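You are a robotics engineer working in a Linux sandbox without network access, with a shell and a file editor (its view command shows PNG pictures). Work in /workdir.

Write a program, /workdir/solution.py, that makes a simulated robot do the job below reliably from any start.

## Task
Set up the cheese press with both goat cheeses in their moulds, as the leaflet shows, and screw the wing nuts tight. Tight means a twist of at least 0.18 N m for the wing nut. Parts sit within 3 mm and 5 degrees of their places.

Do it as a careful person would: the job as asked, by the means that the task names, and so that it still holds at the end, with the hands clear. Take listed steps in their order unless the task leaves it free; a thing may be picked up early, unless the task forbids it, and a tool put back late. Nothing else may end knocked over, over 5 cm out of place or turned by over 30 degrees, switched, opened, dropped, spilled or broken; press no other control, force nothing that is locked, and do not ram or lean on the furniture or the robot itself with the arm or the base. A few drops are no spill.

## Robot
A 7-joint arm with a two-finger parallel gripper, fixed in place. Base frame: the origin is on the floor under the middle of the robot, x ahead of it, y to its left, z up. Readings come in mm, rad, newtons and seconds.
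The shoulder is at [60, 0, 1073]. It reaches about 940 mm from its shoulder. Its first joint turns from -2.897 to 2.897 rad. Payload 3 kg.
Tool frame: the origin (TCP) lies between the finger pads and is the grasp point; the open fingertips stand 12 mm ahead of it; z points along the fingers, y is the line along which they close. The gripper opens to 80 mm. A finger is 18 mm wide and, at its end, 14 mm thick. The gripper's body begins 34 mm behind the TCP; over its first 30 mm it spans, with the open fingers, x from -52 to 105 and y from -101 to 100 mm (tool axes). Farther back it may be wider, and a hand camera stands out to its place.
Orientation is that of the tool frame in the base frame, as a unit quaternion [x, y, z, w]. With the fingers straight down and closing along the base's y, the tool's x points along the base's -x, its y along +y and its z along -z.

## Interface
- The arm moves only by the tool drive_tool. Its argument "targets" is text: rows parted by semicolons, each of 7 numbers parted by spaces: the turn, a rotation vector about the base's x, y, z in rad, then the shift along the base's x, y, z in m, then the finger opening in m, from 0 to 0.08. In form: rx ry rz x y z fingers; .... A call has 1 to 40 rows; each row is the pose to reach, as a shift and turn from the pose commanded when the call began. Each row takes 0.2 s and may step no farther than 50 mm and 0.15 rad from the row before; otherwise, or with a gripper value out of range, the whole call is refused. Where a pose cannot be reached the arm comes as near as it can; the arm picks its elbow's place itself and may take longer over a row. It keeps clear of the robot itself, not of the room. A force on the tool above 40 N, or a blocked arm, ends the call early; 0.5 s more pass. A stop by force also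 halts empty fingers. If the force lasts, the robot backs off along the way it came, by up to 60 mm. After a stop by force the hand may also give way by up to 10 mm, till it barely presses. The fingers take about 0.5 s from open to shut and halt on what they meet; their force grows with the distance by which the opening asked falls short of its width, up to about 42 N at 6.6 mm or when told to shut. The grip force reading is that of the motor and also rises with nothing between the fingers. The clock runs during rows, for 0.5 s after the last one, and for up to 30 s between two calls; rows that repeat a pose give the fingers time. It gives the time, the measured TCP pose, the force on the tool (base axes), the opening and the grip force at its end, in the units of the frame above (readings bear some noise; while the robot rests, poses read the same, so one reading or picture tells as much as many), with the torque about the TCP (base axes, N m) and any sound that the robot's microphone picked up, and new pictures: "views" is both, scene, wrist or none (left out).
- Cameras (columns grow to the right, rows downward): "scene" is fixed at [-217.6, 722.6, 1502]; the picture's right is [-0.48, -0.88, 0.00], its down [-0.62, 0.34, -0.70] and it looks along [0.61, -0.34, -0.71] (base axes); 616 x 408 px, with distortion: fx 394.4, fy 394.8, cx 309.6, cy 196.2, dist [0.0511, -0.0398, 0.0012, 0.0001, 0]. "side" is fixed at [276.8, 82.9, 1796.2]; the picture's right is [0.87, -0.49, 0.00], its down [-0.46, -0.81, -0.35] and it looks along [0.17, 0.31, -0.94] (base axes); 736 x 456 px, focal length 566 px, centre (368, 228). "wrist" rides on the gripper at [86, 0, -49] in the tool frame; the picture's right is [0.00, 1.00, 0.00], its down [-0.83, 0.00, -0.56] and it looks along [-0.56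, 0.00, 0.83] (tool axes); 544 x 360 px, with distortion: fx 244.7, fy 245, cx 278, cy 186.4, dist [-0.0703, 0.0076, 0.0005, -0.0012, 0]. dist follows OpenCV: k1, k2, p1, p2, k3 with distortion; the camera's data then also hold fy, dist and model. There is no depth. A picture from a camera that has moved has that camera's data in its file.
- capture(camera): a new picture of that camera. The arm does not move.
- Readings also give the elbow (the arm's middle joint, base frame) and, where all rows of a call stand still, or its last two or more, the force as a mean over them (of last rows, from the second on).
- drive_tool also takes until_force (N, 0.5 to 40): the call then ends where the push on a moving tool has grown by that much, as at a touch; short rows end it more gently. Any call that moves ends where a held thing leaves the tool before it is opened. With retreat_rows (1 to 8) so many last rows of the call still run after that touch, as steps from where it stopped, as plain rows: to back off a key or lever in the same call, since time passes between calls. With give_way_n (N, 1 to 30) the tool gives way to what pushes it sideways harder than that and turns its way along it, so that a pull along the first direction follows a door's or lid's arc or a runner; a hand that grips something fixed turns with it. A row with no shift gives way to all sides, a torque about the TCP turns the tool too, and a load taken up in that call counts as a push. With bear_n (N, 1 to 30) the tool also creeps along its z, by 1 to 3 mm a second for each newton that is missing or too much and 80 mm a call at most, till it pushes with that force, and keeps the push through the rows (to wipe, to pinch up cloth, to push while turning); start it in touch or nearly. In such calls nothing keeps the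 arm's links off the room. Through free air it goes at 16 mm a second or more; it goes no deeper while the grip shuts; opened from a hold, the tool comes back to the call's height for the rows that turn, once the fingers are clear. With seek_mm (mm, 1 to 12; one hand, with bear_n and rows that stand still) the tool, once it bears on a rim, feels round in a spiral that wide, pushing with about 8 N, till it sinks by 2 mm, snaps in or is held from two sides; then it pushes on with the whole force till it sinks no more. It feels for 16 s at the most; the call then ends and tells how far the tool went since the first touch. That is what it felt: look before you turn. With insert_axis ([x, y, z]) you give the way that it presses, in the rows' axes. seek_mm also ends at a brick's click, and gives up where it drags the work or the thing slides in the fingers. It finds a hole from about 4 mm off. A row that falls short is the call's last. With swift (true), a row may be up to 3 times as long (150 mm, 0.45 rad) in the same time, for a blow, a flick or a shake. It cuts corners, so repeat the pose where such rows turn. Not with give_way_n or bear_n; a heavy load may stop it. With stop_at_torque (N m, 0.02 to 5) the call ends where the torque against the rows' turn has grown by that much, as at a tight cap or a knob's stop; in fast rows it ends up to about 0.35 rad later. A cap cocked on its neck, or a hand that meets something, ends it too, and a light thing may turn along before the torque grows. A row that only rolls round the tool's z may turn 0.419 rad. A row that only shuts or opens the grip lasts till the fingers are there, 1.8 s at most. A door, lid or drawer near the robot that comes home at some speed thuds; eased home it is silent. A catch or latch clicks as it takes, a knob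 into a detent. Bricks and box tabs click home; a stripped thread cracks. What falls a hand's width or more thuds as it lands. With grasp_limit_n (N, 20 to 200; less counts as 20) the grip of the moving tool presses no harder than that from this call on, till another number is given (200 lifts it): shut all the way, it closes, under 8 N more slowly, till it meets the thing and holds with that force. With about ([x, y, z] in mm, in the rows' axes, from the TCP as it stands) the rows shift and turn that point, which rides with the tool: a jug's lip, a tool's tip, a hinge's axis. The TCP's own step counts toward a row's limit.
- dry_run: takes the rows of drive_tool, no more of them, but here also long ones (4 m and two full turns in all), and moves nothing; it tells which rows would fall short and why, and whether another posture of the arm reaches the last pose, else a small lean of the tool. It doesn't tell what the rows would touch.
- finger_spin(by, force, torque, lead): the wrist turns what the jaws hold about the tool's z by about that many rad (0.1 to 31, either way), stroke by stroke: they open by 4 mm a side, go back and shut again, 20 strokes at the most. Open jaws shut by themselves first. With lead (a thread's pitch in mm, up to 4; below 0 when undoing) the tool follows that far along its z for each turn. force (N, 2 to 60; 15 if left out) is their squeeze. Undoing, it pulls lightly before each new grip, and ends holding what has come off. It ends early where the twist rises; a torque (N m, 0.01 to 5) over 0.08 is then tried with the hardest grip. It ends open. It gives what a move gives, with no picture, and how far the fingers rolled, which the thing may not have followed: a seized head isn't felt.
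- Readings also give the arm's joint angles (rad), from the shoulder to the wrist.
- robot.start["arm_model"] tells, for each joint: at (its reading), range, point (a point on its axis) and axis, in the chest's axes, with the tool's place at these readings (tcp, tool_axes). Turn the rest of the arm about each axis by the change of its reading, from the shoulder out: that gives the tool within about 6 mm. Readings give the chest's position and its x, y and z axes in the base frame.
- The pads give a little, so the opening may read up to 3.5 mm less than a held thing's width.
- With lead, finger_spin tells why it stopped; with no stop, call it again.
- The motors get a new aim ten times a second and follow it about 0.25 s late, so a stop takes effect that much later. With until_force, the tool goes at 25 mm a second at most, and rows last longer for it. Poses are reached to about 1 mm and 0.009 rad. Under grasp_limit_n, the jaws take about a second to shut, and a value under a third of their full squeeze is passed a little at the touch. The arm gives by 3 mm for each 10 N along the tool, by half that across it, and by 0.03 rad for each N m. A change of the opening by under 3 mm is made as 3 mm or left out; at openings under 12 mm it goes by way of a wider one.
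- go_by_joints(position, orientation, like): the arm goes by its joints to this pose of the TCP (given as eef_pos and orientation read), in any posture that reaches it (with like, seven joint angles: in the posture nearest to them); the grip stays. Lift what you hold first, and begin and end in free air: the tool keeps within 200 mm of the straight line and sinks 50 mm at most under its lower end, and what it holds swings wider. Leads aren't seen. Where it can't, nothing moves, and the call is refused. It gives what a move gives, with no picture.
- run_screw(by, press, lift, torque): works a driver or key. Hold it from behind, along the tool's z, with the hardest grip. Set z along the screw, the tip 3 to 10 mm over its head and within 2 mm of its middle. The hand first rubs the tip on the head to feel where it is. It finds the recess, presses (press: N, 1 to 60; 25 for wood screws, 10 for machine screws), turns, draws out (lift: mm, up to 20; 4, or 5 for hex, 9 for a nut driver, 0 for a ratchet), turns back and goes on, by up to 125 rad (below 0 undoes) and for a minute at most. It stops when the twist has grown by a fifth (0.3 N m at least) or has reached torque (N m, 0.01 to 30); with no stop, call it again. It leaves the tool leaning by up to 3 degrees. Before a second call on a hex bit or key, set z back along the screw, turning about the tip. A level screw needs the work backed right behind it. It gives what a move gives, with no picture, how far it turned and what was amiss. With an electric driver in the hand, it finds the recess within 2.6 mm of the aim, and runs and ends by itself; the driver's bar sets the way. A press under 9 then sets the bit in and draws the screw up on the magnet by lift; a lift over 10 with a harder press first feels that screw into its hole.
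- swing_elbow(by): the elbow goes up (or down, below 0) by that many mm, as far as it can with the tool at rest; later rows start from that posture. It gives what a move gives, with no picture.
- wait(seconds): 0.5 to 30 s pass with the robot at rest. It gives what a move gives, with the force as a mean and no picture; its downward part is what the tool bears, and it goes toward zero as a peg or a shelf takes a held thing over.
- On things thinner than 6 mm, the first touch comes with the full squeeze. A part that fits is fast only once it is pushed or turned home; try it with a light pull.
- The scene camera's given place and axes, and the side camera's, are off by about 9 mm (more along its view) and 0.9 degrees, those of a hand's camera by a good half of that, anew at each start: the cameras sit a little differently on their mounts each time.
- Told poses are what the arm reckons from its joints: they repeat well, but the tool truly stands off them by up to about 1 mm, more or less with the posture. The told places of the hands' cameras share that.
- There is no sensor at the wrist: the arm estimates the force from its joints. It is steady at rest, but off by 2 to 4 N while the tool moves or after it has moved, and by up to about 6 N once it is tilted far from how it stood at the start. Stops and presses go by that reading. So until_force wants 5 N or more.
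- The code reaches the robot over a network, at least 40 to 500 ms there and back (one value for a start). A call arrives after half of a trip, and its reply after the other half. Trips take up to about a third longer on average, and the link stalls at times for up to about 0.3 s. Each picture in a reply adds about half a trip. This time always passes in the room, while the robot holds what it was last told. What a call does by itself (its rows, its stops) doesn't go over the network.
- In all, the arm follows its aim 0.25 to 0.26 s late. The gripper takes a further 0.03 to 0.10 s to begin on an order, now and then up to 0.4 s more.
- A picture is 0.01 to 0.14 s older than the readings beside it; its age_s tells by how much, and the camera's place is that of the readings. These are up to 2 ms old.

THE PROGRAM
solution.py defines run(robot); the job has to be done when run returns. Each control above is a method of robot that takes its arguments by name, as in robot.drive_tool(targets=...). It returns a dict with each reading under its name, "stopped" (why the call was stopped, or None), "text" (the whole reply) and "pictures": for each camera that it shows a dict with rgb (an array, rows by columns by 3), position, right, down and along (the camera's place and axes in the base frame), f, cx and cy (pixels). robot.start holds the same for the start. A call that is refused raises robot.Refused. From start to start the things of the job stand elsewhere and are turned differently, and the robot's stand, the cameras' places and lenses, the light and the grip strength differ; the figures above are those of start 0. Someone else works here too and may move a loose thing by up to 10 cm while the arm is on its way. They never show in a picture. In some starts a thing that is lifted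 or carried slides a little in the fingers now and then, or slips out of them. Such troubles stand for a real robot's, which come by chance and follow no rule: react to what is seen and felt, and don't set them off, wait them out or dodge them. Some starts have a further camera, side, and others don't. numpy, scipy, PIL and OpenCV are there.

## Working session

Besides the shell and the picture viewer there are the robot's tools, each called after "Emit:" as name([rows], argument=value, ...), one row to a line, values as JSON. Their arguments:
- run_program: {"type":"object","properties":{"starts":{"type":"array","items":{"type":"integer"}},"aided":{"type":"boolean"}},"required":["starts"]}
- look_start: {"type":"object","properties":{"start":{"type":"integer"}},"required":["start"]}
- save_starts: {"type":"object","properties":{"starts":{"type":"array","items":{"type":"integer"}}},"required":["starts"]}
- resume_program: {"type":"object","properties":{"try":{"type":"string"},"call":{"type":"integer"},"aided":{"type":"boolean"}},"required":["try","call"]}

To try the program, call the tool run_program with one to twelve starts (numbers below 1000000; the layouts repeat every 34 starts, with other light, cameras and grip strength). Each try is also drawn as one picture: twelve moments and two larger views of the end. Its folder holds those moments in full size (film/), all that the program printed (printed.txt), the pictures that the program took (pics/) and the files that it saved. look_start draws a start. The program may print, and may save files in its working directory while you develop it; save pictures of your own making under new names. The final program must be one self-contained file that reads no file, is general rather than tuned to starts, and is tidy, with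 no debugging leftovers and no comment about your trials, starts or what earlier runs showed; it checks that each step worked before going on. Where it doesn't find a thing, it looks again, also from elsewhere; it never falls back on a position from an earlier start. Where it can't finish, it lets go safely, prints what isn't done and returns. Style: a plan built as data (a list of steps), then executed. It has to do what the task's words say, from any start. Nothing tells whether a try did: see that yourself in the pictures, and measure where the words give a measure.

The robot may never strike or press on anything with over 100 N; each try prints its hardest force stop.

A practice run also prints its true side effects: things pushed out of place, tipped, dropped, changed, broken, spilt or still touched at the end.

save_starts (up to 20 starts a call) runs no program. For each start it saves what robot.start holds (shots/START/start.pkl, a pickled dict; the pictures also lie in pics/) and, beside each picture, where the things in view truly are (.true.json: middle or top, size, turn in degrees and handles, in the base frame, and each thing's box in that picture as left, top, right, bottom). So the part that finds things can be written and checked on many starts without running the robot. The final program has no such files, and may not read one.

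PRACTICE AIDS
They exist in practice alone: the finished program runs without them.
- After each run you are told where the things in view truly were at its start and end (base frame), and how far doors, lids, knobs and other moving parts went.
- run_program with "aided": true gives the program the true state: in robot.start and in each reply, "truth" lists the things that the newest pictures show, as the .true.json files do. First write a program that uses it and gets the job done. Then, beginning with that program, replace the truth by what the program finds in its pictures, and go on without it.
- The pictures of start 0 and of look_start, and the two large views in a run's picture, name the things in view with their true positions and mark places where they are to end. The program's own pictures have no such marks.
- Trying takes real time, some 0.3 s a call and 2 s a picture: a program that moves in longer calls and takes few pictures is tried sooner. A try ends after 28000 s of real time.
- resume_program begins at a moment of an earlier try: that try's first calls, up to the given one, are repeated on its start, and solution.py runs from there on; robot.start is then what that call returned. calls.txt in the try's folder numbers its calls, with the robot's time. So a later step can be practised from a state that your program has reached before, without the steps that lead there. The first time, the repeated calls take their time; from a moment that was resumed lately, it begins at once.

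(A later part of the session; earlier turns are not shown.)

```bash
cd /workdir && cat src/g_bench.py src/e_arm.py
```

```text
# ---------------------------------------------------------------- what stands where

INVENTORY = {"base": 1, "leaflet": 1, "mould": 2, "cheese": 2, "pan": 1, "follower": 2, "bar": 1, "nut": 2,
             "mould board": 1, "curd board": 1}


class Bench:
    """The things on the table, kept up to date from the hand camera's pictures."""
    SWEEPS = [([], 0, 0, False), ([(-300, 60), (0, 90), (290, 70)], 70, 10, False),
              ([(-380, 150), (-330, -120), (0, -140), (330, -120), (380, 150)], -30, 10, False), ([], 0, 0, True)]

    def __init__(self, hand):
        self.hand, self.arm, self.palette = hand, hand.arm, Palette()
        self.things, self.views, self.table_z = [], [], TABLE_Z
        self.base = None

    def of_kind(self, kind):
        return [t for t in self.things if t.kind == kind]

    def others(self, thing):
        return [t for t in self.things if t is not thing]

    def relief(self, without=None):
        return Relief(self.others(without), self.table_z)

    def ground(self, p):
        """A level pose on the table under p, turned as the press is."""
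        return Pose(turn(Z, heading(self.base.pose.R[:, 0])), (p[0], p[1], self.table_z))

    def go(self, goal, relief=None, load=None, opening=None):
        """Move to the goal and take a picture there."""
        self.hand.opening = self.hand.opening if opening is None else opening
        way = route(self.hand, goal, relief or self.relief(), load)
        if way is None:
            raise Setback("there is no clear way for the hand")
        stopped = self.hand.drive(way + [goal], views="wrist")
        if stopped:
            raise Setback(f"the hand was stopped on its way ({stopped})")
        self.hand.raise_elbow()
        self.views.append(self.hand.look())
        return self.views[-1]

    def look_at(self, target, distance, relief=None, unlike=(), subject=None, along=(0, 0, 0)):
        """Take a picture of the target from about that far.

        It is best taken from another side than the poses in unlike, with the subject in sight, and along that line."""
        relief = relief or self.relief()
        poses = [viewpoint(self.arm, target, distance * k, yaw, lean) for k in (1, 1.25, 1.6, 2.1)
                 for yaw in range(-80, 190, 20) for lean in (-20, 0, 20, 40)]
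        joints, slack, room = relief.postures(self.arm, poses)
        eyes = np.array([pose(NOMINAL_MOUNT.p) for pose in poses]) - target
        costs = np.linalg.norm(eyes, axis=1) / distance * 2 + 0.25 * np.abs(joints - self.hand.joints).max(1)
        costs += 4 * (0.72 - unit(eyes)[:, 2]).clip(0) - 4 * np.abs(unit(eyes) @ along)
        for pose in unlike:
            costs += 6 * (unit(eyes) @ unit(pose(NOMINAL_MOUNT.p) - target) - 0.7).clip(0)
        clear = (slack > 0.2) & (room >= 18) & (relief.finger_room(poses, OPEN, np.inf) >= 18)
        order = [i for i in np.argsort(costs) if clear[i]]
        if subject:
            points = subject.pose(subject.shape.core)
            shown = {i: unhidden(points, eyes[i] + target, self.others(subject)).mean() for i in order[:40]}
            order = sorted(shown, key=lambda i: costs[i] - 3 * shown[i])
        for i in order[:6]:
            if route(self.hand, poses[i], relief):
                return self.go(poses[i], relief, opening=OPEN)
        raise Setback("there is no place to look from")

    def overlook(self, zones, yaw, lean):
        """Take a picture of each zone from above everything."""
        ceiling = Relief([], self.table_z, LEAFLET_H)
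        for zone in sorted(zones, key=lambda z: np.linalg.norm(z - self.hand.pose.p)):
            poses = [viewpoint(self.arm, zone, distance, yaw, lean) for distance in range(300, 640, 10)]
            slack = self.arm.solve(poses)[1]
            high = [pose for pose, s in zip(poses, slack) if pose.p[2] > self.table_z + LEAFLET_H + 42 and s > 0.05]
            relief = self.relief() if self.of_kind("leaflet") else ceiling
            if high and route(self.hand, high[0], relief):
                self.go(high[0], relief, opening=OPEN)

    def find_base(self):
        ceiling = Relief([], self.table_z, LEAFLET_H)
        self.hand.line(self.hand.pose.shifted(Z * max(1100 - self.hand.pose.p[2], 1)))
        for azimuth, radius in ((15, 430), (-25, 480), (55, 480), (15, 620), (-70, 430), (100, 430)):
            spot = self.arm.shoulder * (1, 1, 0) + turn(Z, azimuth) @ X * radius
            self.go(self.arm.upright_at(spot + Z * 1130), ceiling)
            middle = Pose(turn(Z, azimuth), spot * 1.1 + Z * TABLE_Z)
            for base in Search("base", self.views[-2:], [], self.palette, middle, (380, 560)).find(1):
                away = base.pose.R[:, 1] @ (base.pose.p - self.arm.shoulder) > 0
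                base.pose = Pose(turn(Z, heading(base.pose.R[:, 0]) + 180 * (not away)), (*base.pose.p[:2], TABLE_Z))
                return base
        raise Setback("the press's base is nowhere to be seen")

    def survey(self):
        """Find the base, learn on it how the camera sits, and find everything else."""
        self.base = self.find_base()
        self.things = [self.base]
        zones = self.base.pose([(-290, 40, 0), (0, 40, 0), (270, 50, 0)])
        self.overlook(zones, 0, 0)
        self.overlook(zones, 140, 20)
        fit([self.base], self.views, reaches=(20, 16, 12, 9, 6, 4, 3, 2), mount=self.hand.mount)
        self.palette.adapt(self.base, self.views)
        self.complete(["leaflet"])
        far_views, close = list(self.views), []
        relief = Relief(self.things, self.table_z, LOOSE_HEIGHT if self.of_kind("leaflet") else LEAFLET_H)
        for _ in range(3):
            close.append(self.look_at(self.base.pose(Z * 45), 210, relief, [view.tool() for view in close]))
        fit([self.base], self.views, reaches=(8, 6, 4, 3, 2, 2, 1.5, 1, 1), mount=self.hand.mount)
        self.base.quality = support(self.base, close)[0]
        if not self.base.sure():
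            raise Setback("the pictures of the base do not agree with one another")
        self.views = far_views
        self.complete(INVENTORY)

    def missing(self, kind):
        return INVENTORY[kind] - sum(t.sure() for t in self.of_kind(kind))

    def search(self, kinds, middle, reach, wide=False):
        """Search the latest pictures for what is missing or doubtful of these kinds."""
        for kind in filter(self.missing, kinds):
            sure, doubtful = ([t for t in self.things if t.sure() == state] for state in (True, False))
            search = Search(kind, self.views[-9:], sure, self.palette, self.ground(middle), reach, wide)
            wanted = {other: self.missing(other) for other in INVENTORY}
            self.things = sure + likeliest(search.find(wanted[kind]) + doubtful, wanted)

    def complete(self, kinds):
        """Search the pictures for what is missing of these kinds, and take more of them while anything is."""
        for zones, yaw, lean, wide in self.SWEEPS:
            if any(map(self.missing, kinds)):
                self.overlook([self.base.pose((u, v, 0)) for u, v in zones], yaw, lean)
                self.search(kinds, self.base.pose(Y * 40), (570, 330), wide)

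    def refit(self, thing, hold, held):
        """Fit a thing to the pictures, and tell how well the latest bears it out (None: it does not show there)."""
        others = self.others(thing) + list(held)
        if support(thing, self.views[-1:], others)[1] < 2 * thing.shape.radius:
            return None
        trial, before = Thing(thing.kind, thing.pose), thing.pose
        fit([trial], best_views(thing, self.views), others, (3, 2, 1.4, 1, 1), hold)
        share = support(trial, self.views[-1:], others)[0]
        if share > 0.35:
            for moved in [thing] + [t for t in self.others(thing) if thing is self.base and self.on_base(t)]:
                moved.pose = trial.pose @ before.inv() @ moved.pose
        return share

    def on_base(self, thing):
        return (np.abs(self.base.pose.inv()(thing.centre())[:2]) < (120, 55)).all()

    def review(self, thing, hold=3.0, held=()):
        """Check in the latest picture that the thing is where it was."""
        share = self.refit(thing, hold, held)
        if share is not None and share < 0.4:
            thing.quality = 0.0
            raise Setback(f"the {thing.kind} is not where it was")

    def inspect(self, thing):
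        """Look at a thing closely from two sides, and tell whether it is about where it was."""
        self.views = []
        for _ in range(2):
            self.look_at(thing.centre(), 130 + 0.6 * thing.shape.radius, None, [v.tool() for v in self.views], thing)
        if self.on_base(thing):
            self.refit(self.base, 20, ())
        kind, centre = KINDS[thing.kind], thing.centre()
        if kind.sections and (thing.pose.tilt() < 40 or not kind.tumbles):
            likely = leanings(thing.kind, thing.pose)
        else:
            likely = [thing.pose] + attitudes(thing.kind, centre, kind.tumbles)
        for poses in [likely] + [all_attitudes(thing.kind, centre)] * bool(kind.tumbles):
            found = best_fit(thing.kind, poses, self.views, self.others(thing), self.palette)
            if found.sure():
                swapped = thing.kind == "mould" and found.pose.R[:, 2] @ thing.pose.R[:, 2] < 0
                thing.pose, thing.quality = found.reversed() if swapped else found.pose, found.quality
                empty = all(np.linalg.norm(other.centre() - thing.centre()) > 25 for other in self.of_kind("cheese"))
                if thing.kind == "mould" and empty and not self.find_mouth(thing):
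                    self.look_at(thing.centre(), 150, subject=thing, along=thing.pose.R[:, 2])
                    self.find_mouth(thing)
                return True
        return False

    def find_mouth(self, mould):
        """Both ends of a mould have one outline, but drain holes show in the open one. Tell whether an end was seen."""
        disc = [(x, y, MOULD_H) for x, y in product(np.arange(-20, 20.1, 0.8), repeat=2) if np.hypot(x, y) < 20]
        ends = mould.pose, mould.reversed()
        for view, (near, far) in product(self.views, (ends, ends[::-1])):
            facing = angle(view.pose().p - near(Z * MOULD_H), near.R[:, 2]) < 66
            if facing and view.unobstructed(near(disc), self.others(mould)).all():
                mould.pose = near if view.specks(near(disc)).max() > 0.075 else far
                return True
        return False

    def refind(self, thing):
        """Look for a thing that is not where it was: nearby first, then everywhere."""
        print(f"Looking for the {thing.kind} again.")
        self.things, self.views = self.others(thing), []
        twins = [t for t in self.of_kind(thing.kind) if t.sure()]
        try:
            relief = Relief(self.things, self.table_z, LOOSE_HEIGHT)
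            for _ in range(3):
                self.look_at(thing.centre(), 270, relief, [view.tool() for view in self.views])
            for wide in (False, True):
                self.search([thing.kind], thing.centre(), [150 + thing.shape.radius] * 2, wide)
            self.complete([thing.kind])
        finally:
            found = [t for t in self.of_kind(thing.kind) if t.quality and t not in twins][:1]
            self.things = [t for t in self.things if t not in found] + [thing]
        if not found:
            raise Setback(f"the {thing.kind} is nowhere to be seen")
        thing.pose = found[0].pose

    def locate(self, thing):
        """Bring a thing's pose up to date, wherever it has got to."""
        if not (thing.quality and self.inspect(thing)):
            thing.quality = 0.0
            self.refind(thing)
            if not self.inspect(thing):
                raise Setback(f"what looked like the {thing.kind} is not it")

    def clearings(self, thing, relief):
        """Level spots beside and before the press, those near the thing and within easy reach first."""
        spots = self.base.pose([(x, y, 0) for x in range(-360, 361, 30) for y in range(-90, 91, 30)])
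        disc = [turn(Z, bearing) @ X * radius for radius in range(0, 49, 8) for bearing in range(0, 360, 15)]
        heights = relief.heights(spots[:, None] + disc)
        spots[:, 2] = heights[..., 0].mean(1)
        level = heights[..., 3].max(1) - heights[..., 0].min(1) < 2.5
        spots = spots[level & (spots[:, 2] < self.table_z + BOARD_H + 3)]
        hands = [[self.arm.upright_at(spot + Z * 16, yaw) for spot in spots] for yaw in (0, 90)]
        cramped = sum(relief.postures(self.arm, poses)[2] < 9 for poses in hands if poses)
        reach = np.linalg.norm((spots - self.arm.shoulder)[:, :2], axis=1)
        way = np.linalg.norm(spots - thing.pose.p, axis=1)
        return spots[np.argsort(way + 3 * (np.abs(reach - 560) - 120).clip(0) + 400 * cramped)]


# ---------------------------------------------------------------- the arm

DOWN = np.diag([-1.0, 1.0, -1.0])
OPEN, RELEASE = 80.0, 9.0


class Setback(Exception):
    """A step did not go as it should; the text says what was seen or felt."""


class Kinematics:
    """Works out joint angles for many tool poses at once."""

    def __init__(self, start):
        model = start["arm_model"]
        chest = Pose(np.transpose(start["chest axes"]), start["chest position"])
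        self.at, (self.low, self.high) = np.array(model["at"]), np.transpose(model["range"]).astype(float)
        self.low[3] = 0.5   # short of a stretched elbow
        self.points, self.axes = chest(model["point"]), unit(np.array(model["axis"])) @ chest.R.T
        self.tool = Pose(Rotation.from_quat(start["orientation"]).as_matrix(), start["eef_pos"])
        self.shoulder = self.points[0]

    def chain(self, q):
        R, p = np.tile(np.eye(3), (len(q), 1, 1)), np.zeros((len(q), 3))
        axes, points = [], []
        for axis, point, change in zip(self.axes, self.points, (q - self.at).T):
            axes.append(R @ axis)
            points.append(R @ point + p)
            R = R @ Rotation.from_rotvec(change[:, None] * axis).as_matrix()
            p = points[-1] - R @ point
        return R @ self.tool.R, R @ self.tool.p + p, np.stack(axes, 1), np.stack(points, 1)

    def azimuth(self, p):
        return heading((p - self.shoulder).T)

    def upright_at(self, p, yaw=0.0):
        """Fingers straight down at p, with the camera toward the robot when yaw is 0."""
        return Pose(turn(Z, self.azimuth(np.asarray(p)) + yaw) @ DOWN, p)

    def toward(self, q, goal_R, goal_p, free, damping):
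        """How far the tool is off the goals, and the least change of the free joints that brings it nearer."""
        R, p, axes, points = self.chain(q)
        miss = np.c_[(goal_p - p) / 400, Rotation.from_matrix(goal_R @ R.transpose(0, 2, 1)).as_rotvec()]
        rates = np.concatenate([np.cross(axes, p[:, None] - points) / 400, axes], 2) * np.reshape(free, (-1, 1))
        step = rates @ np.linalg.solve(rates.transpose(0, 2, 1) @ rates + damping * np.eye(6), miss[..., None])
        return np.linalg.norm(miss, axis=1), step[..., 0]

    def slack(self, q):
        return np.minimum(q - self.low, self.high - q).min(-1)

    def solve(self, poses):
        """Joint angles with the elbow up, and how far they stay from their stops (below 0: out of reach)."""
        goal_R, goal_p = np.array([pose.R for pose in poses]), np.array([pose.p for pose in poses])
        q = np.tile([0.0, 0.5, 0.0, 1.8, 0.0, 0.85, 0.0], (len(poses), 1))
        q[:, 0] = np.radians(self.azimuth(goal_p))
        spin, middle = goal_R.transpose(0, 2, 1) @ self.chain(q)[0], (self.low[6] + self.high[6]) / 2
        q[:, 6] -= np.arctan2(spin[:, 1, 0] - spin[:, 0, 1], spin[:, 0, 0] + spin[:, 1, 1])
        for i in range(1, 24):
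            error, step = self.toward(q, goal_R, goal_p, np.arange(7) != 2, 0.05 * 0.7 ** i)
            q[:, :6] = (q + step.clip(-0.4, 0.4)).clip(self.low, self.high)[:, :6]
            q[:, 6] = (q[:, 6] + step[:, 6] - middle + np.pi) % (2 * np.pi) + middle - np.pi
        return q, np.where(error < 0.002, self.slack(q), -error - 0.1)

    def follow(self, joints, poses):
        """The joint angles that the arm goes through along the poses, or None if it meets a stop or has to jump."""
        track, least = [joints[None]], min(self.slack(joints) - 0.01, 0.02)
        for pose in poses:
            q = track[-1]
            for _ in range(2):
                error, step = self.toward(q, pose.R, pose.p, 1, 1e-4)
                q = q + step
            if error[0] > 0.02 or self.slack(q[0]) < least or np.abs(q - track[-1]).max() > 0.6:
                return None
            track.append(q)
        return np.vstack(track[1:])


class Hand:
    """Drives the tool and keeps its latest readings."""

    def __init__(self, robot):
        self.robot, self.arm, self.mount = robot, Kinematics(robot.start), Mount()
        self.opening, self.bias = OPEN, Pose()
        self.read(robot.start)

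    def read(self, reply):
        self.reply, self.view = reply, None
        told = Pose(Rotation.from_quat(reply["orientation"]).as_matrix(), reply["eef_pos"])
        self.pose = Pose(self.bias.R @ told.R, told.p + self.bias.p)
        self.width, self.twist = reply["grip_width"], -float(self.pose.R[:, 2] @ reply["moment"])
        self.joints = np.array(reply["joint angles"])
        if "wrist" in (reply.get("pictures") or {}):
            self.see(reply["pictures"]["wrist"])

    def see(self, picture):
        """The camera's told place is finer than the tool's, so it also corrects the latter."""
        self.view = View(picture, self.mount, self.width)
        seen = self.view.tool()
        self.bias = self.bias.nudged(0.5 * self.pose.step_to(seen))
        self.pose = seen
        return self.view

    def look(self):
        return self.view or self.see(self.robot.capture(camera="wrist")["pictures"]["wrist"])

    def drive(self, poses, openings=None, origin=None, **options):
        """Run through the poses, one a row, and tell why the robot stopped early, if it did.

        origin is the pose last asked for, where a load keeps the tool off it."""
        openings = [self.opening] * len(poses) if openings is None else openings
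        for first in range(0, len(poses), 40):
            start = origin if origin and not first else self.pose
            rows = [np.r_[start.step_to(pose) * (1, 1, 1, 1e-3, 1e-3, 1e-3), opening / 1000]
                    for pose, opening in zip(poses[first:first + 40], openings[first:])]
            targets = ";".join(" ".join(f"{value:.6f}" for value in row) for row in rows)
            extra = {name: value for name, value in options.items() if name != "views" or first + 40 >= len(poses)}
            self.read(self.robot.drive_tool(targets=targets, **extra))
            self.opening = openings[first + len(rows) - 1]
            if self.reply["stopped"]:
                return self.reply["stopped"]
            if np.linalg.norm(self.pose.step_to(poses[first + len(rows) - 1]) * (80, 80, 80, 1, 1, 1)) > 9:
                return "it fell short"
        return None

    def line(self, goal, pace=30.0, settle=1, **options):
        return self.drive(between(self.pose, goal, pace) + [goal] * settle, **options)

    def raise_elbow(self):
        """The elbow wanders sideways as the tool moves about, while all poses are planned with it up."""
        for _ in range(3):
            if min(abs(self.joints[1:3])) > 0.33:
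                self.read(self.robot.swing_elbow(by=200))

    def grip(self, opening, rows=2, **options):
        return self.drive([self.pose] * rows, [float(np.clip(opening, 0, OPEN))] * rows, **options)


def between(a, b, pace=30.0, twist=None, ease=False):
    """Poses along the straight way from a to b; twist is the roll about the tool's z, in degrees."""
    swing = shortest_turn(a.R[:, 2], b.R[:, 2])
    rest = (swing @ a.R).T @ b.R
    roll = heading(rest[:, 0])
    if twist is not None:
        roll += 360 * round((twist - roll) / 360)
    swing = Rotation.from_matrix(swing).as_rotvec()
    count = max(np.linalg.norm(b.p - a.p) / pace, np.hypot(np.linalg.norm(swing), np.radians(roll)) / 0.13, 1)
    speeds = np.ones(int(np.ceil(count)))
    if ease and count > 2:
        speeds = np.r_[0.4, speeds, 0.4]
    return [Pose(Rotation.from_rotvec(swing * t).as_matrix() @ a.R @ turn(Z, roll * t), a.p + (b.p - a.p) * t)
            for t in np.cumsum(speeds) / speeds.sum()]


def divided(poses, pace):
    """The way from the first of the poses through the others, in steps no longer than pace."""
    return [step for a, b in zip(poses, poses[1:]) for step in between(a, b, pace)]
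```

```bash
cd /workdir && cat src/b_view.py src/c_shapes.py
```

```text
# ---------------------------------------------------------------- pictures

NOMINAL_MOUNT = Pose(np.c_[Y, unit(np.array([-0.8269, 0, -0.5623])), unit(np.array([-0.5623, 0, 0.8269]))],
                     (86.0, 0.0, -48.8))
TINT_AXES = np.array([[1, 0, -1], [0.56, -1, 0.44], [0, 1, 0]], np.float32)   # warmth, lack of green, lightness


class Thing:
    """A shape at a pose; quality tells how well the pictures last bore it out, and is 0 once it has gone astray."""
    DOUBTFUL = 0.5

    def __init__(self, kind, pose):
        self.kind, self.shape, self.pose = kind, KINDS[kind].shape, pose
        self.quality = 0.0

    def centre(self):
        return self.pose(self.shape.centre)

    def sure(self):
        return self.quality > self.DOUBTFUL

    def reversed(self):
        """Its pose if it were turned end over end in its place."""
        return self.pose @ Pose(turn(X, 180), 2 * self.shape.centre)

    def clashes(self, others):
        """Whether it would take up the room of one of the others. Boards are too thin to tell."""
        return any((other.shape.distance((other.pose.inv() @ self.pose)(self.shape.core)) < -2).mean() > 0.15
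                   for other in others if ("board" in other.kind) == ("board" in self.kind))


class Mount:
    """How the hand camera truly sits, relative to where the robot tells it to be."""

    def __init__(self):
        self.error = Pose()


class View:
    """One picture with its camera."""

    def __init__(self, picture, mount, opening):
        axes = Rotation.from_matrix(np.c_[picture["right"], picture["down"], picture["along"]]).as_matrix()
        self.told, self.mount = Pose(axes, picture["position"]), mount
        self.fingers = [Thing("finger", self.tool() @ Pose(turn(Z, a)) @ Pose(p=Y * opening / 2)) for a in (0, 180)]
        self.focal = np.array([picture["f"], picture.get("fy", picture["f"])])
        self.middle = np.array([picture["cx"], picture["cy"]])
        self.dist = np.array(picture.get("dist", np.zeros(5)), float)
        rgb = np.asarray(picture["rgb"], np.float32)
        self.size = np.array(rgb.shape[1::-1])
        mix = np.array([[0.3, 0.5, 0.2], [1.0, -1.0, 0.0], [0.4, 0.4, -0.8]], np.float32)
        self.shades = cv2.GaussianBlur(rgb @ mix.T, (0, 0), 0.6)
        self.shades /= cv2.GaussianBlur(self.shades[..., 0], (0, 0), 6)[..., None] * 0.7 + 35
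        self.tint = np.log(cv2.GaussianBlur(rgb, (0, 0), 0.6) + 10) @ TINT_AXES.T
        self.slopes = [cv2.Scharr(self.shades, cv2.CV_32F, *d, scale=1 / 32) for d in ((1, 0), (0, 1))]

    def pose(self):
        return self.told @ self.mount.error

    def tool(self):
        return self.told @ NOMINAL_MOUNT.inv()

    def project(self, points):
        """Pixels of points in the base frame; those outside the lens's field go far off the picture."""
        q = self.pose().inv()(points)
        a, b = np.moveaxis(q[..., :2] / np.maximum(q[..., 2:], 1e-3), -1, 0)
        k1, k2, p1, p2, k3 = self.dist
        r = a * a + b * b
        near = np.minimum(r, 3.0)
        gain = 1 + near * (k1 + near * (k2 + near * k3))
        uv = np.stack([a * gain + 2 * p1 * a * b + p2 * (r + 2 * a * a),
                       b * gain + 2 * p2 * a * b + p1 * (r + 2 * b * b)], -1) * self.focal + self.middle
        return np.where(r[..., None] < 3.0, uv, -1e4)

    def inside(self, uv, margin=3):
        return ((uv >= margin) & (uv <= self.size - 1 - margin)).all(-1)

    def unobstructed(self, points, others=()):
        """Which points lie in the picture, behind neither the fingers nor the other things."""
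        return self.inside(self.project(points)) & unhidden(points, self.pose().p, self.fingers + list(others))

    def cover(self, things):
        """A picture that is 1 where the fingers or the things are."""
        mask = np.zeros(self.size[::-1], np.uint8)
        for thing in self.fingers + things:
            uv = self.project(thing.pose(thing.shape.points))
            for solid in range(len(thing.shape.solids)):
                spots = uv[(thing.shape.owner == solid) & (uv[:, 0] > -1e3)]
                if len(spots):
                    cv2.fillConvexPoly(mask, cv2.convexHull(spots.round().astype(np.int32)), 1)
        return cv2.dilate(mask, np.ones((3, 3), np.uint8))

    def specks(self, points):
        """How much darker than its surroundings the picture is at each of the points."""
        wide, fine = (cv2.GaussianBlur(self.tint, (0, 0), blur) for blur in (2.5, 0.6))
        return sample(wide - fine, self.project(points))[:, 2]

    def edge_strength(self, uv, normals):
        """How steeply the picture changes along the normals, less its change across them."""
        gx, gy = (sample(slope, uv) for slope in self.slopes)
        nx, ny = normals[..., :1], normals[..., 1:]
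        across, along = ((gx * nx + gy * ny) ** 2).sum(-1), ((gx * ny - gy * nx) ** 2).sum(-1)
        return np.sqrt(np.maximum(across - along, 0))


def unhidden(points, eye, things):
    """Which points show from the eye past the things."""
    free = np.ones(len(points), bool)
    sight = unit(eye - points)
    for thing in things:
        offset = thing.centre() - points
        near = free & (np.linalg.norm(offset - sight * (offset * sight).sum(1, keepdims=True).clip(0), axis=1)
                       < thing.shape.radius + 2)
        if near.any():
            local = thing.pose.inv()
            free[near] = ~thing.shape.hides(local(points[near]), local(eye), -1.5 if thing.kind == "finger" else 0.3)
    return free


def sample(image, uv):
    uv = np.asarray(uv, np.float32)
    flat = np.zeros((-(-(uv.size // 2) // 1024) * 1024 or 1024, 2), np.float32)
    flat[:uv.size // 2] = uv.reshape(-1, 2)
    values = cv2.remap(image, flat.reshape(-1, 1024, 2), None, cv2.INTER_LINEAR, borderMode=cv2.BORDER_REPLICATE)
    return values.reshape((-1,) + image.shape[2:])[:uv.size // 2].reshape(uv.shape[:-1] + image.shape[2:])


# ---------------------------------------------------------------- fitting shapes to edges

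class Contour:
    """The edges of a thing that show in a view."""

    def __init__(self, thing, view, others):
        shape, pose, eye = thing.shape, thing.pose, view.pose().p
        index, outline = shape.contour(pose.inv()(eye))
        keep = view.unobstructed(pose(shape.points[index]), [o for o in others if o is not thing])
        self.thing, self.view, self.points = thing, view, pose(shape.points[index[keep]])
        self.uv = view.project(self.points)
        tangents = view.project(self.points + shape.tangents[index[keep]] @ pose.R.T) - self.uv
        worth = np.where(outline, 1.0, np.where(shape.inner[index], KINDS[thing.kind].hollows, 0.5))
        self.weights = np.linalg.norm(tangents, axis=1).clip(0, 8) * worth[keep]
        self.normals = unit(tangents[:, ::-1] * (1, -1))
        self.scale = view.focal[0] / max(np.linalg.norm(thing.centre() - eye), 90)

    def pixels(self, mm):
        return np.clip(mm * self.scale, 1.5, 16)

    def match(self, reach):
        """For each point, the offset to the likeliest edge within reach (pixels), and that edge's clarity."""
        pitch = 0.5 if reach < 5 else 1.0
        offsets = np.arange(-np.ceil(reach / pitch) - 1, np.ceil(reach / pitch) + 1.5) * pitch
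        normals = self.normals[:, None]
        strength = self.view.edge_strength(self.uv[:, None] + offsets[:, None] * normals, normals)
        left, mid, right = strength[:, :-2], strength[:, 1:-1], strength[:, 2:]
        clarity = mid ** 2 / (mid ** 2 + 0.035 ** 2) * ((mid >= left) & (mid > right))
        best = (clarity * mid ** 0.3 * np.exp(-(offsets[1:-1] / reach) ** 2)).argmax(1)[:, None]
        left, mid, right, clarity = (np.take_along_axis(a, best, 1)[:, 0] for a in (left, mid, right, clarity))
        between = (right - left) / np.maximum(2 * (2 * mid - left - right), 1e-9)
        return offsets[1:-1][best[:, 0]] + between.clip(-0.5, 0.5) * pitch, clarity

    def rates(self):
        """Pixels along the normals per step of the thing's pose, and per step of the camera's mount."""
        camera = self.view.pose()
        q = camera.inv()(self.points)
        push = np.c_[self.normals, -(self.normals * q[:, :2]).sum(1) / q[:, 2]] * self.view.focal[0] / q[:, 2:]
        world = push @ camera.R.T
        return (np.c_[np.cross(self.points - self.thing.pose.p, world), world],
                -np.c_[np.cross(q, push), push] @ np.kron(np.eye(2), self.view.mount.error.R.T))


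def fit(things, views, others=(), reaches=(5, 3, 2, 1.4, 1, 1), hold=0.0, mount=None):
    """Move the things (and the mount, if given) till their edges lie on those in the views.

    reaches tells how far off, in mm, an edge is sought in each round; hold ties each pose to where it began."""
    size = 6 * len(things) + 6
    begun = [thing.pose for thing in things]
    levers = np.concatenate([[(0.6 * t.shape.radius) ** 2] * 3 + [1] * 3 for t in things] + [[1000] * 3 + [1] * 3])
    ties = levers * np.concatenate([hold + KINDS[t.kind].flat * np.array([1e3, 1e3, 0, 0, 0, 2e3]) for t in things]
                                   + [np.zeros(6)])
    for reach in reaches:
        rows, misses, weights, scales = [np.zeros((0, size))], [[]], [[]], [[]]
        for i, thing in enumerate(things):
            for contour in contours(thing, views, others):
                miss, clarity = contour.match(contour.pixels(reach))
                row = np.zeros((len(miss), size))
                row[:, 6 * i:6 * i + 6], by_mount = contour.rates()
                if mount:
                    row[:, -6:] = by_mount
                rows.append(row)
                misses.append(miss)
                weights.append(clarity * contour.weights)
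                scales.append(np.full(len(miss), 0.35 * contour.pixels(reach)))
        rows, misses, weights, scales = (np.concatenate(a) for a in (rows, misses, weights, scales))
        pull = ties * np.concatenate([t.pose.step_to(b) for t, b in zip(things, begun)] + [np.zeros(6)])
        step = np.zeros(size)
        for _ in range(4):
            w = weights / (1 + ((misses - rows @ step) / scales) ** 2)
            step = np.linalg.solve(rows.T @ (rows * w[:, None]) + np.diag(ties + levers), rows.T @ (w * misses) + pull)
        for i, thing in enumerate(things):
            thing.pose = thing.pose.nudged(step[6 * i:6 * i + 6])
        if mount:
            mount.error = mount.error.nudged(step[-6:])


def contours(thing, views, others):
    return [c for c in (Contour(thing, view, others) for view in views) if len(c.points)]


def support(thing, views, others=()):
    """The share of the thing's visible edges that the views show, and the length of these edges in mm."""
    found = total = length = 0.0
    for contour in contours(thing, views, others):
        reach = contour.pixels(1.1)
        miss, clarity = contour.match(reach)
        found += (contour.weights * np.sqrt(clarity) * np.exp(-(miss / (0.87 * reach)) ** 2)).sum()
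        total += contour.weights.sum()
        length += contour.weights.sum() / contour.scale
    return found / max(total, 1.0), length


# ---------------------------------------------------------------- the kit, in mm

TABLE_Z, LOOSE_HEIGHT, LEAFLET_H = 740.0, 70.0, 266.0
BOARD_H, BASE_H, ROD_X, ROD_TOP = 8.0, 14.5, 102.0, 124.0
FLOOR_H, SEAT_X = 2.7, 42.0
THREAD_PITCH, NUT_ROLL = 1.25, 17.8
MOULD_H, CHEESE_H, FOLLOWER_H, BAR_H = 55.0, 34.0, 40.0, 14.0
SIDES = (-1, 1)
REVERSIBLE = ("cheese", "bar")
WING = [(9, 2.5), (17.2, 5.3), (23, 15), (22, 23.2), (15.2, 24), (9, 14.5)]


def base_solids():
    plate = Convex(np.vstack([box((-120, 120), (-55, 55), (2.5, BASE_H - 2)).corners,
                              box((-118, 118), (-53, 53), (0.5, BASE_H)).corners]))
    rods = [lathe([(3.9, BASE_H), (3.9, ROD_TOP - 2), (2.6, ROD_TOP - 0.5)], (s * ROD_X, 0), 12) for s in SIDES]
    pegs = [lathe([(4, BASE_H), (4, BASE_H + 3.5), (1, BASE_H + 7.5)], (a * x, b * y), 8)
            for a in SIDES for b in SIDES for x, y in ((88, 22), (55, 44))]
    return [[piece] for piece in [plate] + rods + pegs]


class Kind:
    """A kind of thing: its shape and how to look for it.

    levels: heights over the table at which it stands; sections: heights of its telling cross-sections;
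    yaws: its headings; tumbles: the tilts at which it may lie when it is not upright;
    hollows: how much the edges of its hollows count, where its outline counts 1."""

    def __init__(self, solids, spacing, levels=(0, BOARD_H), sections=(), yaws=(0,), tumbles=(), hollows=0.5):
        self.shape, self.hollows = Shape(solids, spacing), hollows
        self.levels, self.sections, self.yaws, self.tumbles = levels, sections, yaws, tumbles
        self.flat = len(levels) == 1


KINDS = {
    "finger": Kind([[box((-9, 9), (0, 14), (-8, 12))],
                    [Convex([(x, y, z) for x in (-10.5, 10.5)
                             for y, z in ((4, -8), (16, -8), (26, -30), (26, -42), (0, -42), (0, -30))])]], 5),
    "base": Kind(base_solids(), 4, (0,), (11,), range(0, 180, 5)),
    "leaflet": Kind([[Convex([(x, y, z) for x in (-210, 210)
                              for y, z in ((0, 1.5), (3, 0), (146, LEAFLET_H), (149, LEAFLET_H - 1.5))])]],
                    12, (0,), (3, 25, 60), range(-45, 46, 3)),
    "mould board": Kind([[box((-130, 130), (-125, 125), (0, BOARD_H))]]
                        + [[box((s * 70 - 5, s * 70 + 5), (75, 115), (BOARD_H, 16))] for s in SIDES],
                        6, (0,), (7,), range(-44, 45, 4)),
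    "curd board": Kind([[box((-95, 95), (-115, 115), (0, BOARD_H))]], 6, (0,), (7,), range(-44, 45, 4)),
    "pan": Kind([[slab(166, 78, 0, 18, 4), slab(162, 74, FLOOR_H, 18, 2)]]
                + [[cylinder(31.2, FLOOR_H, 10, (s * SEAT_X, 0)), lathe([(30.2, FLOOR_H), (30.9, 10)], (s * SEAT_X, 0))]
                   for s in SIDES], 4, sections=(17,), yaws=range(0, 180, 6)),
    "mould": Kind([[lathe([(26.5, 0), (28.1, 2), (28.1, MOULD_H)]), cylinder(25, 4.5, MOULD_H)]],
                  4, sections=(54,), tumbles=(90,)),
    "cheese": Kind([[lathe([(radius, z) for radius, inset in ((20, 0), (22.1, 0.9), (23, 3))
                            for z in (inset, CHEESE_H - inset)])]], 4, sections=(31,), tumbles=(90,)),
    "bar": Kind([[box((-118, 118), (-15, 15), (0, BAR_H))]
                 + [cylinder(4.75, 0, BAR_H, (s * ROD_X, 0), 16) for s in SIDES]],
                4, (0, BOARD_H, 16), (13,), range(0, 180, 4), hollows=4.0),
    "follower": Kind([[lathe([(22.8, 0), (24.1, 1.8), (24.1, 9.3)])],
                      [lathe([(11, 9.3), (11, FOLLOWER_H - 1.5), (9.5, FOLLOWER_H)], sides=24)]],
                     3, sections=(8, 38), tumbles=(112,)),
    "nut": Kind([[cylinder(9.4, 0, 13.2, sides=20), cylinder(4.4, 0, 13.2, sides=12)]]
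                + [[Convex([(s * x, y, z) for x, z in WING for y in (-1.9, 1.9)])] for s in SIDES],
                2, tumbles=(0, 90, 125, 165)),
}
```

```bash
cd /workdir && cat dev/offs.py dev/trace.py dev/rest.py build.sh mkfull.sh mkrest.sh; cat dev/lib.py; ls runs | tail -30
```

```text
# offsets of parts from their nominal places at the end of aided traced runs: python3 dev/offs.py 040 034
import sys,glob,re,ast,numpy as np
A={}
for run in sys.argv[1:]:
  for d in sorted(glob.glob(f'/workdir/runs/{run}_start*')):
    L=[l for l in open(d+'/log.txt') if ' END ' in l]
    if not L: continue
    E=ast.literal_eval(L[-1].split('END ')[1]); g=lambda n:[np.array(c[:2]) for a,c,t in E if a==n]
    nuts=[np.array(c[:2]) for a,c,t in E if a==' nut' and c[2]>850]
    if len(nuts)<2 or not g('base'): continue
    o=(nuts[0]+nuts[1]+g('base')[0])/3; u=(nuts[0]-nuts[1]); u/=np.linalg.norm(u); u*=-np.sign(u[1]); R=np.array([u,[-u[1],u[0]]])
    out=[]
    loc=lambda p:R@(p-o)
    M={np.sign(loc(p)[0]):loc(p) for p in g('ould')}
    for n in (' pan','ould','eese','ower',' bar'):
        for p in g(n):
            q=loc(p); s=np.sign(q[0]); e=q-(0 if n in(' pan',' bar') else np.array([42*s,0]))
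            A.setdefault(n,[]).append(np.r_[e*(s if n not in(' pan',' bar') else 1,1),np.linalg.norm(e)]); out.append('%s %.1f'%(n,np.linalg.norm(e)))
            if n in('eese','ower') and s in M: r=q-M[s]; A.setdefault(n+'/mould',[]).append(np.r_[r,np.linalg.norm(r)])
    if len(sys.argv)==2: print(d[-12:],*out)
for n,a in A.items():
    a=np.array(a); print('%-11s n %d mean %s sd %s  |e| median %.1f p90 %.1f max %.1f  >3: %d'%(n,len(a),a[:,:2].mean(0).round(2),a[:,:2].std(0).round(2),np.median(a[:,2]),np.percentile(a[:,2],90),a[:,2].max(),(a[:,2]>3).sum()))


# ---- dev only: record every call, log, checkpoints
import pickle as _pk, time as _tm, sys as _sys, os as _os
_LOG=open('log.txt','w'); _T0=_tm.time()
def log(*a):
    print('%4.0f'%(_tm.time()-_T0),*a,file=_LOG,flush=True)
def f1(v): return '['+' '.join('%.1f'%x for x in np.ravel(v))+']'
def fp(a,b):
    s=a.step_to(b); return 'd'+f1(s[3:])+' r'+f1(np.degrees(s[:3]))
class Rec:
    def __init__(s,robot,n=0):
        s.robot,s.start,s.Refused,s.n,s.truth=robot,robot.start,robot.Refused,n,[]; s.tape=open('tape.pkl' if type(robot).__name__!='Mock' else _os.devnull,'wb'); _pk.dump(('start',{},robot.start),s.tape)
    def __getattr__(s,name):
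        def call(**k):
            s.n+=1
            r=getattr(s.robot,name)(**k); _pk.dump((name,k,r),s.tape)
            if r.get('truth'): s.truth=r['truth']
            o={a:b for a,b in k.items() if a!='targets'}
            rows=k['targets'].count(';')+1 if 'targets' in k else ''
            if 'eef_pos' in r: log(f'#{s.n}',name[:5],rows,o or '','t%.0f'%r['time_s'],f1(r['eef_pos']),'F'+f1(r['wrist_force']),'M%.2f'%r['moment'][2],'w%.1f g%.1f'%(r['grip_width'],r['gripper_force']),'q3 %.2f q7 %.2f'%(r['joint angles'][2],r['joint angles'][6]),r['stopped'] or '',*[f'{a}={r[a]}' for a in r if 'sound' in a])
            return r
        return call
_NAMES={'cheese press base':'base','whey pan':'pan','cheese mould':'mould','fresh goat cheese':'cheese','wooden follower':'follower','pressure bar':'bar','wing nut':'nut'}
def versus(rec,t):
    c=[x for x in rec.truth if _NAMES.get(x['name'])==t.kind]
    if not c: return ''
    x=min(c,key=lambda x:np.linalg.norm(x['centre']-t.centre()))
    return 'err'+f1(t.centre()-x['centre'])+' tilt %.1f/%d'%(t.pose.tilt(),x['tilt'])
def save_state(rec,job,name,**extra):
    bench=job.bench; h=bench.hand
    _pk.dump(dict(n=rec.n,start={k:v for k,v in rec.start.items() if k!='pictures'},things=[(t.kind,t.pose.R,t.pose.p,t.quality,False) for t in bench.things],parts={k:bench.things.index(t) for k,t in job.parts.items() if t in bench.things},mount=(h.mount.error.R,h.mount.error.p),bias=(h.bias.R,h.bias.p),opening=h.opening,green=bench.palette.green,tints=bench.palette.tints,table_z=bench.table_z,**extra),open(f'state_{name}.pkl','wb'))

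def load_state(robot,path):
    S=_pk.load(open(path,'rb')); rec=Rec(robot,S['n']); rec.start=S['start']; job=Job(rec); hand=job.hand; hand.mount.error=Pose(*S['mount']); hand.bias=Pose(*S['bias']); hand.opening=S['opening']; hand.read(robot.start)
    bench=job.bench; bench.palette.green,bench.palette.tints,bench.table_z=S['green'],S['tints'],S['table_z']
    for k,R,p,q,fx in S['things']:
        t=Thing(k,Pose(R,p)); t.quality=q; bench.things.append(t)
    bench.base=bench.of_kind('base')[0]
    job.parts={k:bench.things[i] for k,i in S.get('parts',{}).items()}
    if 'parts' not in S:
        for t,x in zip(bench.things,S['things']):
            if x[4]: job.parts[t.kind,0 if t.kind in('pan','bar') else int(np.sign(bench.base.pose.inv()(t.pose.p)[0]))]=t
    return rec,job,S
def _wrap(cls,name,before=None,after=None):
    f=getattr(cls,name)
    def g(self,*a,**k):
        x=before(self,*a,**k) if before else None
        r=f(self,*a,**k)
        if after: after(self,x,r,*a,**k)
        return r
    setattr(cls,name,g)
def _att(t): return 'tilt %.0f roll %.0f'%(t.pose.tilt(),np.degrees(np.arcsin(t.pose.R[2,0])))
_wrap(Bench,'inspect',lambda s,t:t.pose,lambda s,p0,r,t:log('INSPECT',t.kind,r,'q%.2f'%t.quality,f1(t.centre()),fp(p0,t.pose),_att(t),versus(s.hand.robot,t)))
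_wrap(Bench,'refit',lambda s,t,*a:t.pose,lambda s,p0,r,t,*a:log('REFIT',t.kind,r and 'q%.2f'%r,fp(p0,t.pose),versus(s.hand.robot,t)))
_wrap(Bench,'refind',None,lambda s,x,r,t:log('REFOUND',t.kind,'q%.2f'%t.quality,f1(t.centre()),_att(t)))
_wrap(Bench,'survey',None,lambda s,x,r:log('SURVEY','mount',fp(Pose(),s.hand.mount.error),'base',f1(s.base.pose.p),' '.join('%s:%.2f'%(t.kind[:4],t.quality) for t in s.things)))
_wrap(Mover,'choose',None,lambda s,x,r,t,goals:log('NOCHOICE',t.kind) if r[0] is None else log('CHOOSE',t.kind,'final' if r[0].guides else 'rest','w%.0f o%.0f c%.1f %s lean %.0f'%(r[1].width,r[1].opening,r[1].cost,'makeshift'*bool(r[1].makeshift),angle((t.pose@r[1].pose).R[:,2],-Z))))
_wrap(Mover,'examine',lambda s:s.in_hand,lambda s,h0,r:log('EXAM','q%.2f'%s.held.quality,fp(h0,s.in_hand)))
_wrap(Mover,'let_go',lambda s,seat:log('LETGO gap %.1f'%((s.hand.pose@s.in_hand).p[2]-seat.p[2]),'lean %.0f'%angle(s.hand.pose.R[:,2],-Z)))
_wrap(Job,'gap',None,lambda s,x,r,side:log('GAP',side,'%.2f'%r))
_wrap(Setback,'__init__',lambda s,*a:log('SETBACK',*a))
_wrap(Job,'seated',None,lambda s,x,r,t,side:log('SEATED',t.kind,side,r,'q%.2f'%t.quality,f1(s.seat(t.kind,side).inv()(t.centre())-t.shape.centre),'tilt %.1f'%t.pose.tilt()) if np.linalg.norm(s.seat(t.kind,side).p-t.pose.p)<25 else None)
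_wrap(Screwer,'tighten',lambda s:s.hand.robot.n,lambda s,n,r:log('TIGHT %.2f'%r,'calls',s.hand.robot.n-n))

_wrap(Bench,'go',None,lambda s,x,r,goal,*a,**k:log('SHORT',fp(s.hand.pose,goal)) if np.linalg.norm(s.hand.pose.p-goal.p)>2.5 or np.linalg.norm(s.hand.pose.step_to(goal)[:3])>0.025 else None)


# ---- dev only: go on from a saved state (tmp/resume.json: start -> [run, call, number of steps])
import json as _js
def run(robot):
    start=_os.getcwd().split('start')[-1].split('_')[0]; opts=_js.load(open('/workdir/tmp/resume.json'))[start]
    import re as _re
    def when(o):
        L=open(f'/workdir/runs/{o[0]}_start{start}/log.txt').read(); return abs(float(_re.search(r'#%d .*? t(\d+) '%o[1],L)[1])-robot.start['time_s'])
    d,n,count=min(opts,key=when) if isinstance(opts[0],list) else opts
    rec,job,S=load_state(robot,f'/workdir/runs/{d}_start{start}/state_{n}.pkl')
    first=[s[0] for s in PLAN].index(S['step'])
    try:
        for what,action,*a in PLAN[first:first+count]:
            for _ in range(4):
                log('STEP',what,'call',rec.n)
                if not job.mover.held: save_state(rec,job,str(rec.n),step=what)
                if guarded(rec,what,action,job,*a): break
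                guarded(rec,'free the hand',job.mover.recover)
            else: break
    except Exception:
        import traceback; print(traceback.format_exc()[-900:])
    log('END',[(t['name'][-4:],t['centre'],t['tilt']) for t in rec.truth]); rec.save()
#!/bin/bash
cd /workdir; cat src/[a-y]_*.py ${1:-src/z_run.py} > solution.py
#!/bin/bash
cd /workdir; cat src/z_run.py dev/trace.py dev/full.py > tmp/main.py; ./build.sh tmp/main.py; (cd tmp; python3 -c "import sys; sys.path.insert(0,'..'); import solution"); date -u
#!/bin/bash
cd /workdir; cat src/z_run.py dev/trace.py dev/rest.py > tmp/main.py; ./build.sh tmp/main.py; (cd tmp; python3 -c "import sys; sys.path.insert(0,'..'); import solution"); date -u
import sys,pickle,glob,time; sys.path[:0]=['/workdir/dev','/workdir/tmp']
exec(compile(''.join(open(f).read() for f in sorted(glob.glob('/workdir/src/[a-y]_*.py'))),'all','exec'))
from mont import mont
np.set_printoptions(precision=3,suppress=True,linewidth=200)
def draw(things,view,s=4,crop=None,others=(),r=1):
    im=cv2.resize(view.rgb[...,::-1].astype(np.uint8),None,fx=s,fy=s,interpolation=cv2.INTER_CUBIC); al=[]
    for t in things:
        c=Contour(t,view,others); al.append(c.uv)
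        for u in (c.uv+.5)*s-.5: cv2.circle(im,(int(round(u[0])),int(round(u[1]))),r,(0,0,255),-1)
    if crop:
        al=np.vstack(al)
        if len(al)==0: return im[:100,:100]*0
        c=(al.min(0)+al.max(0))/2*s; h=int((al.max(0)-al.min(0)).max()*s/2+crop*s)
        im=cv2.getRectSubPix(im,(2*h,2*h),tuple(map(float,c)))
    return im
def dataset(f,GT={}):
    if not GT: GT.update(pickle.load(open('/workdir/tmp/gt.pkl','rb')))
    D=pickle.load(open(f,'rb')); M=Mount(); M.error=Pose().nudged(GT[f][0])
    return [View(p,M,80) for n,p,t in D],[Thing(k,Pose(R,p)) for k,R,p,q,t in GT[f][1]],M
FILES=sorted(glob.glob('/workdir/runs/00[56]_start*/data.pkl'))
def loadtape(d):
    f=open(f'/workdir/runs/{d}/tape.pkl','rb'); T=pickle.load(f)
    if isinstance(T,list): return T
    T=[T]
    while True:
        try: T.append(pickle.load(f))
        except Exception: return T
_vi=View.__init__
def _vi2(s,p,*a): _vi(s,p,*a); s.rgb=np.asarray(p['rgb'])
View.__init__=_vi2
def replay(d,n,calls=None):
    """things, palette, views of a traced run at the state saved at call n"""
    T=loadtape(d); S=pickle.load(open(f'/workdir/runs/{d}/state_{n}.pkl','rb'))
    M=Mount(); M.error=Pose(*S['mount']); P=Palette(); P.green=S['green']; P.tints=dict(P.TINTS,table=(S['tints']['table'][0],P.TINTS['table'][1]))
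    V={i:View(T[i][2]['pictures']['wrist'],M,T[i][2].get('grip_width') or T[i-1][2].get('grip_width',80)) for i in (calls or range(1,n+1)) if 'wrist' in (T[i][2].get('pictures') or {})}
    th=[]
    for k,R,p,q,_ in S['things']:
        t=Thing(k,Pose(R,p)); t.quality=q; th.append(t)
    return th,P,V,T
class Tape:
    """replays a traced run's replies"""
    class Refused(Exception): pass
    def __init__(s,d): s.T=loadtape(d); s.start=s.T[0][2]; s.n=0
    def __getattr__(s,name):
        def call(**k):
            s.n+=1; assert s.T[s.n][0]==name,(s.n,name); return s.T[s.n][2]
        return call
import json,re
def pics_at(d,n,calls):
    """things, palette and the pictures taken at these calls, found by the logged TCP"""
    S=pickle.load(open(f'/workdir/runs/{d}/state_{n}.pkl','rb')); M=Mount(); M.error=Pose(*S['mount']); P=Palette(); P.green=S['green']; P.tints=S['tints']
    th=[]
    for k,R,p,q,_ in S['things']:
        t=Thing(k,Pose(R,p)); t.quality=q; th.append(t)
    L=open(f'/workdir/runs/{d}/log.txt').read(); J=[(f,json.load(open(f))) for f in sorted(glob.glob(f'/workdir/runs/{d}/pics/*_wrist.json'))]; V=[]
    tcp=np.array([(Pose(np.c_[j['right'],j['down'],j['along']],j['position'])@NOMINAL_MOUNT.inv()).p for f,j in J]); num=np.array([int(f.split('/')[-1][:3]) for f,j in J])
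    for c in calls:
        m=re.search(r'#%d .*? t\d+ \[(.*?)\].* w([0-9.]+) g'%c,L); i=np.argmin(np.linalg.norm(tcp-np.array(m[1].split(),float),axis=1)+np.abs(num-c*1.15)*0.02); f,j=J[i]
        V.append(View(dict(j,rgb=cv2.imread(f[:-4]+'png')[...,::-1]),M,float(m[2])))
    return th,P,V
033_start33
034_start68
034_start69
034_start70
034_start71
034_start73
034_start75
034_start80
034_start81
034_start82
034_start83
034_start88
034_start97
035_start75
036_start75
037_start88
038_start73
039_start75
040_start113
040_start118
040_start119
040_start120
040_start123
040_start124
040_start127
040_start128
040_start129
040_start132
040_start133
040_start135
```

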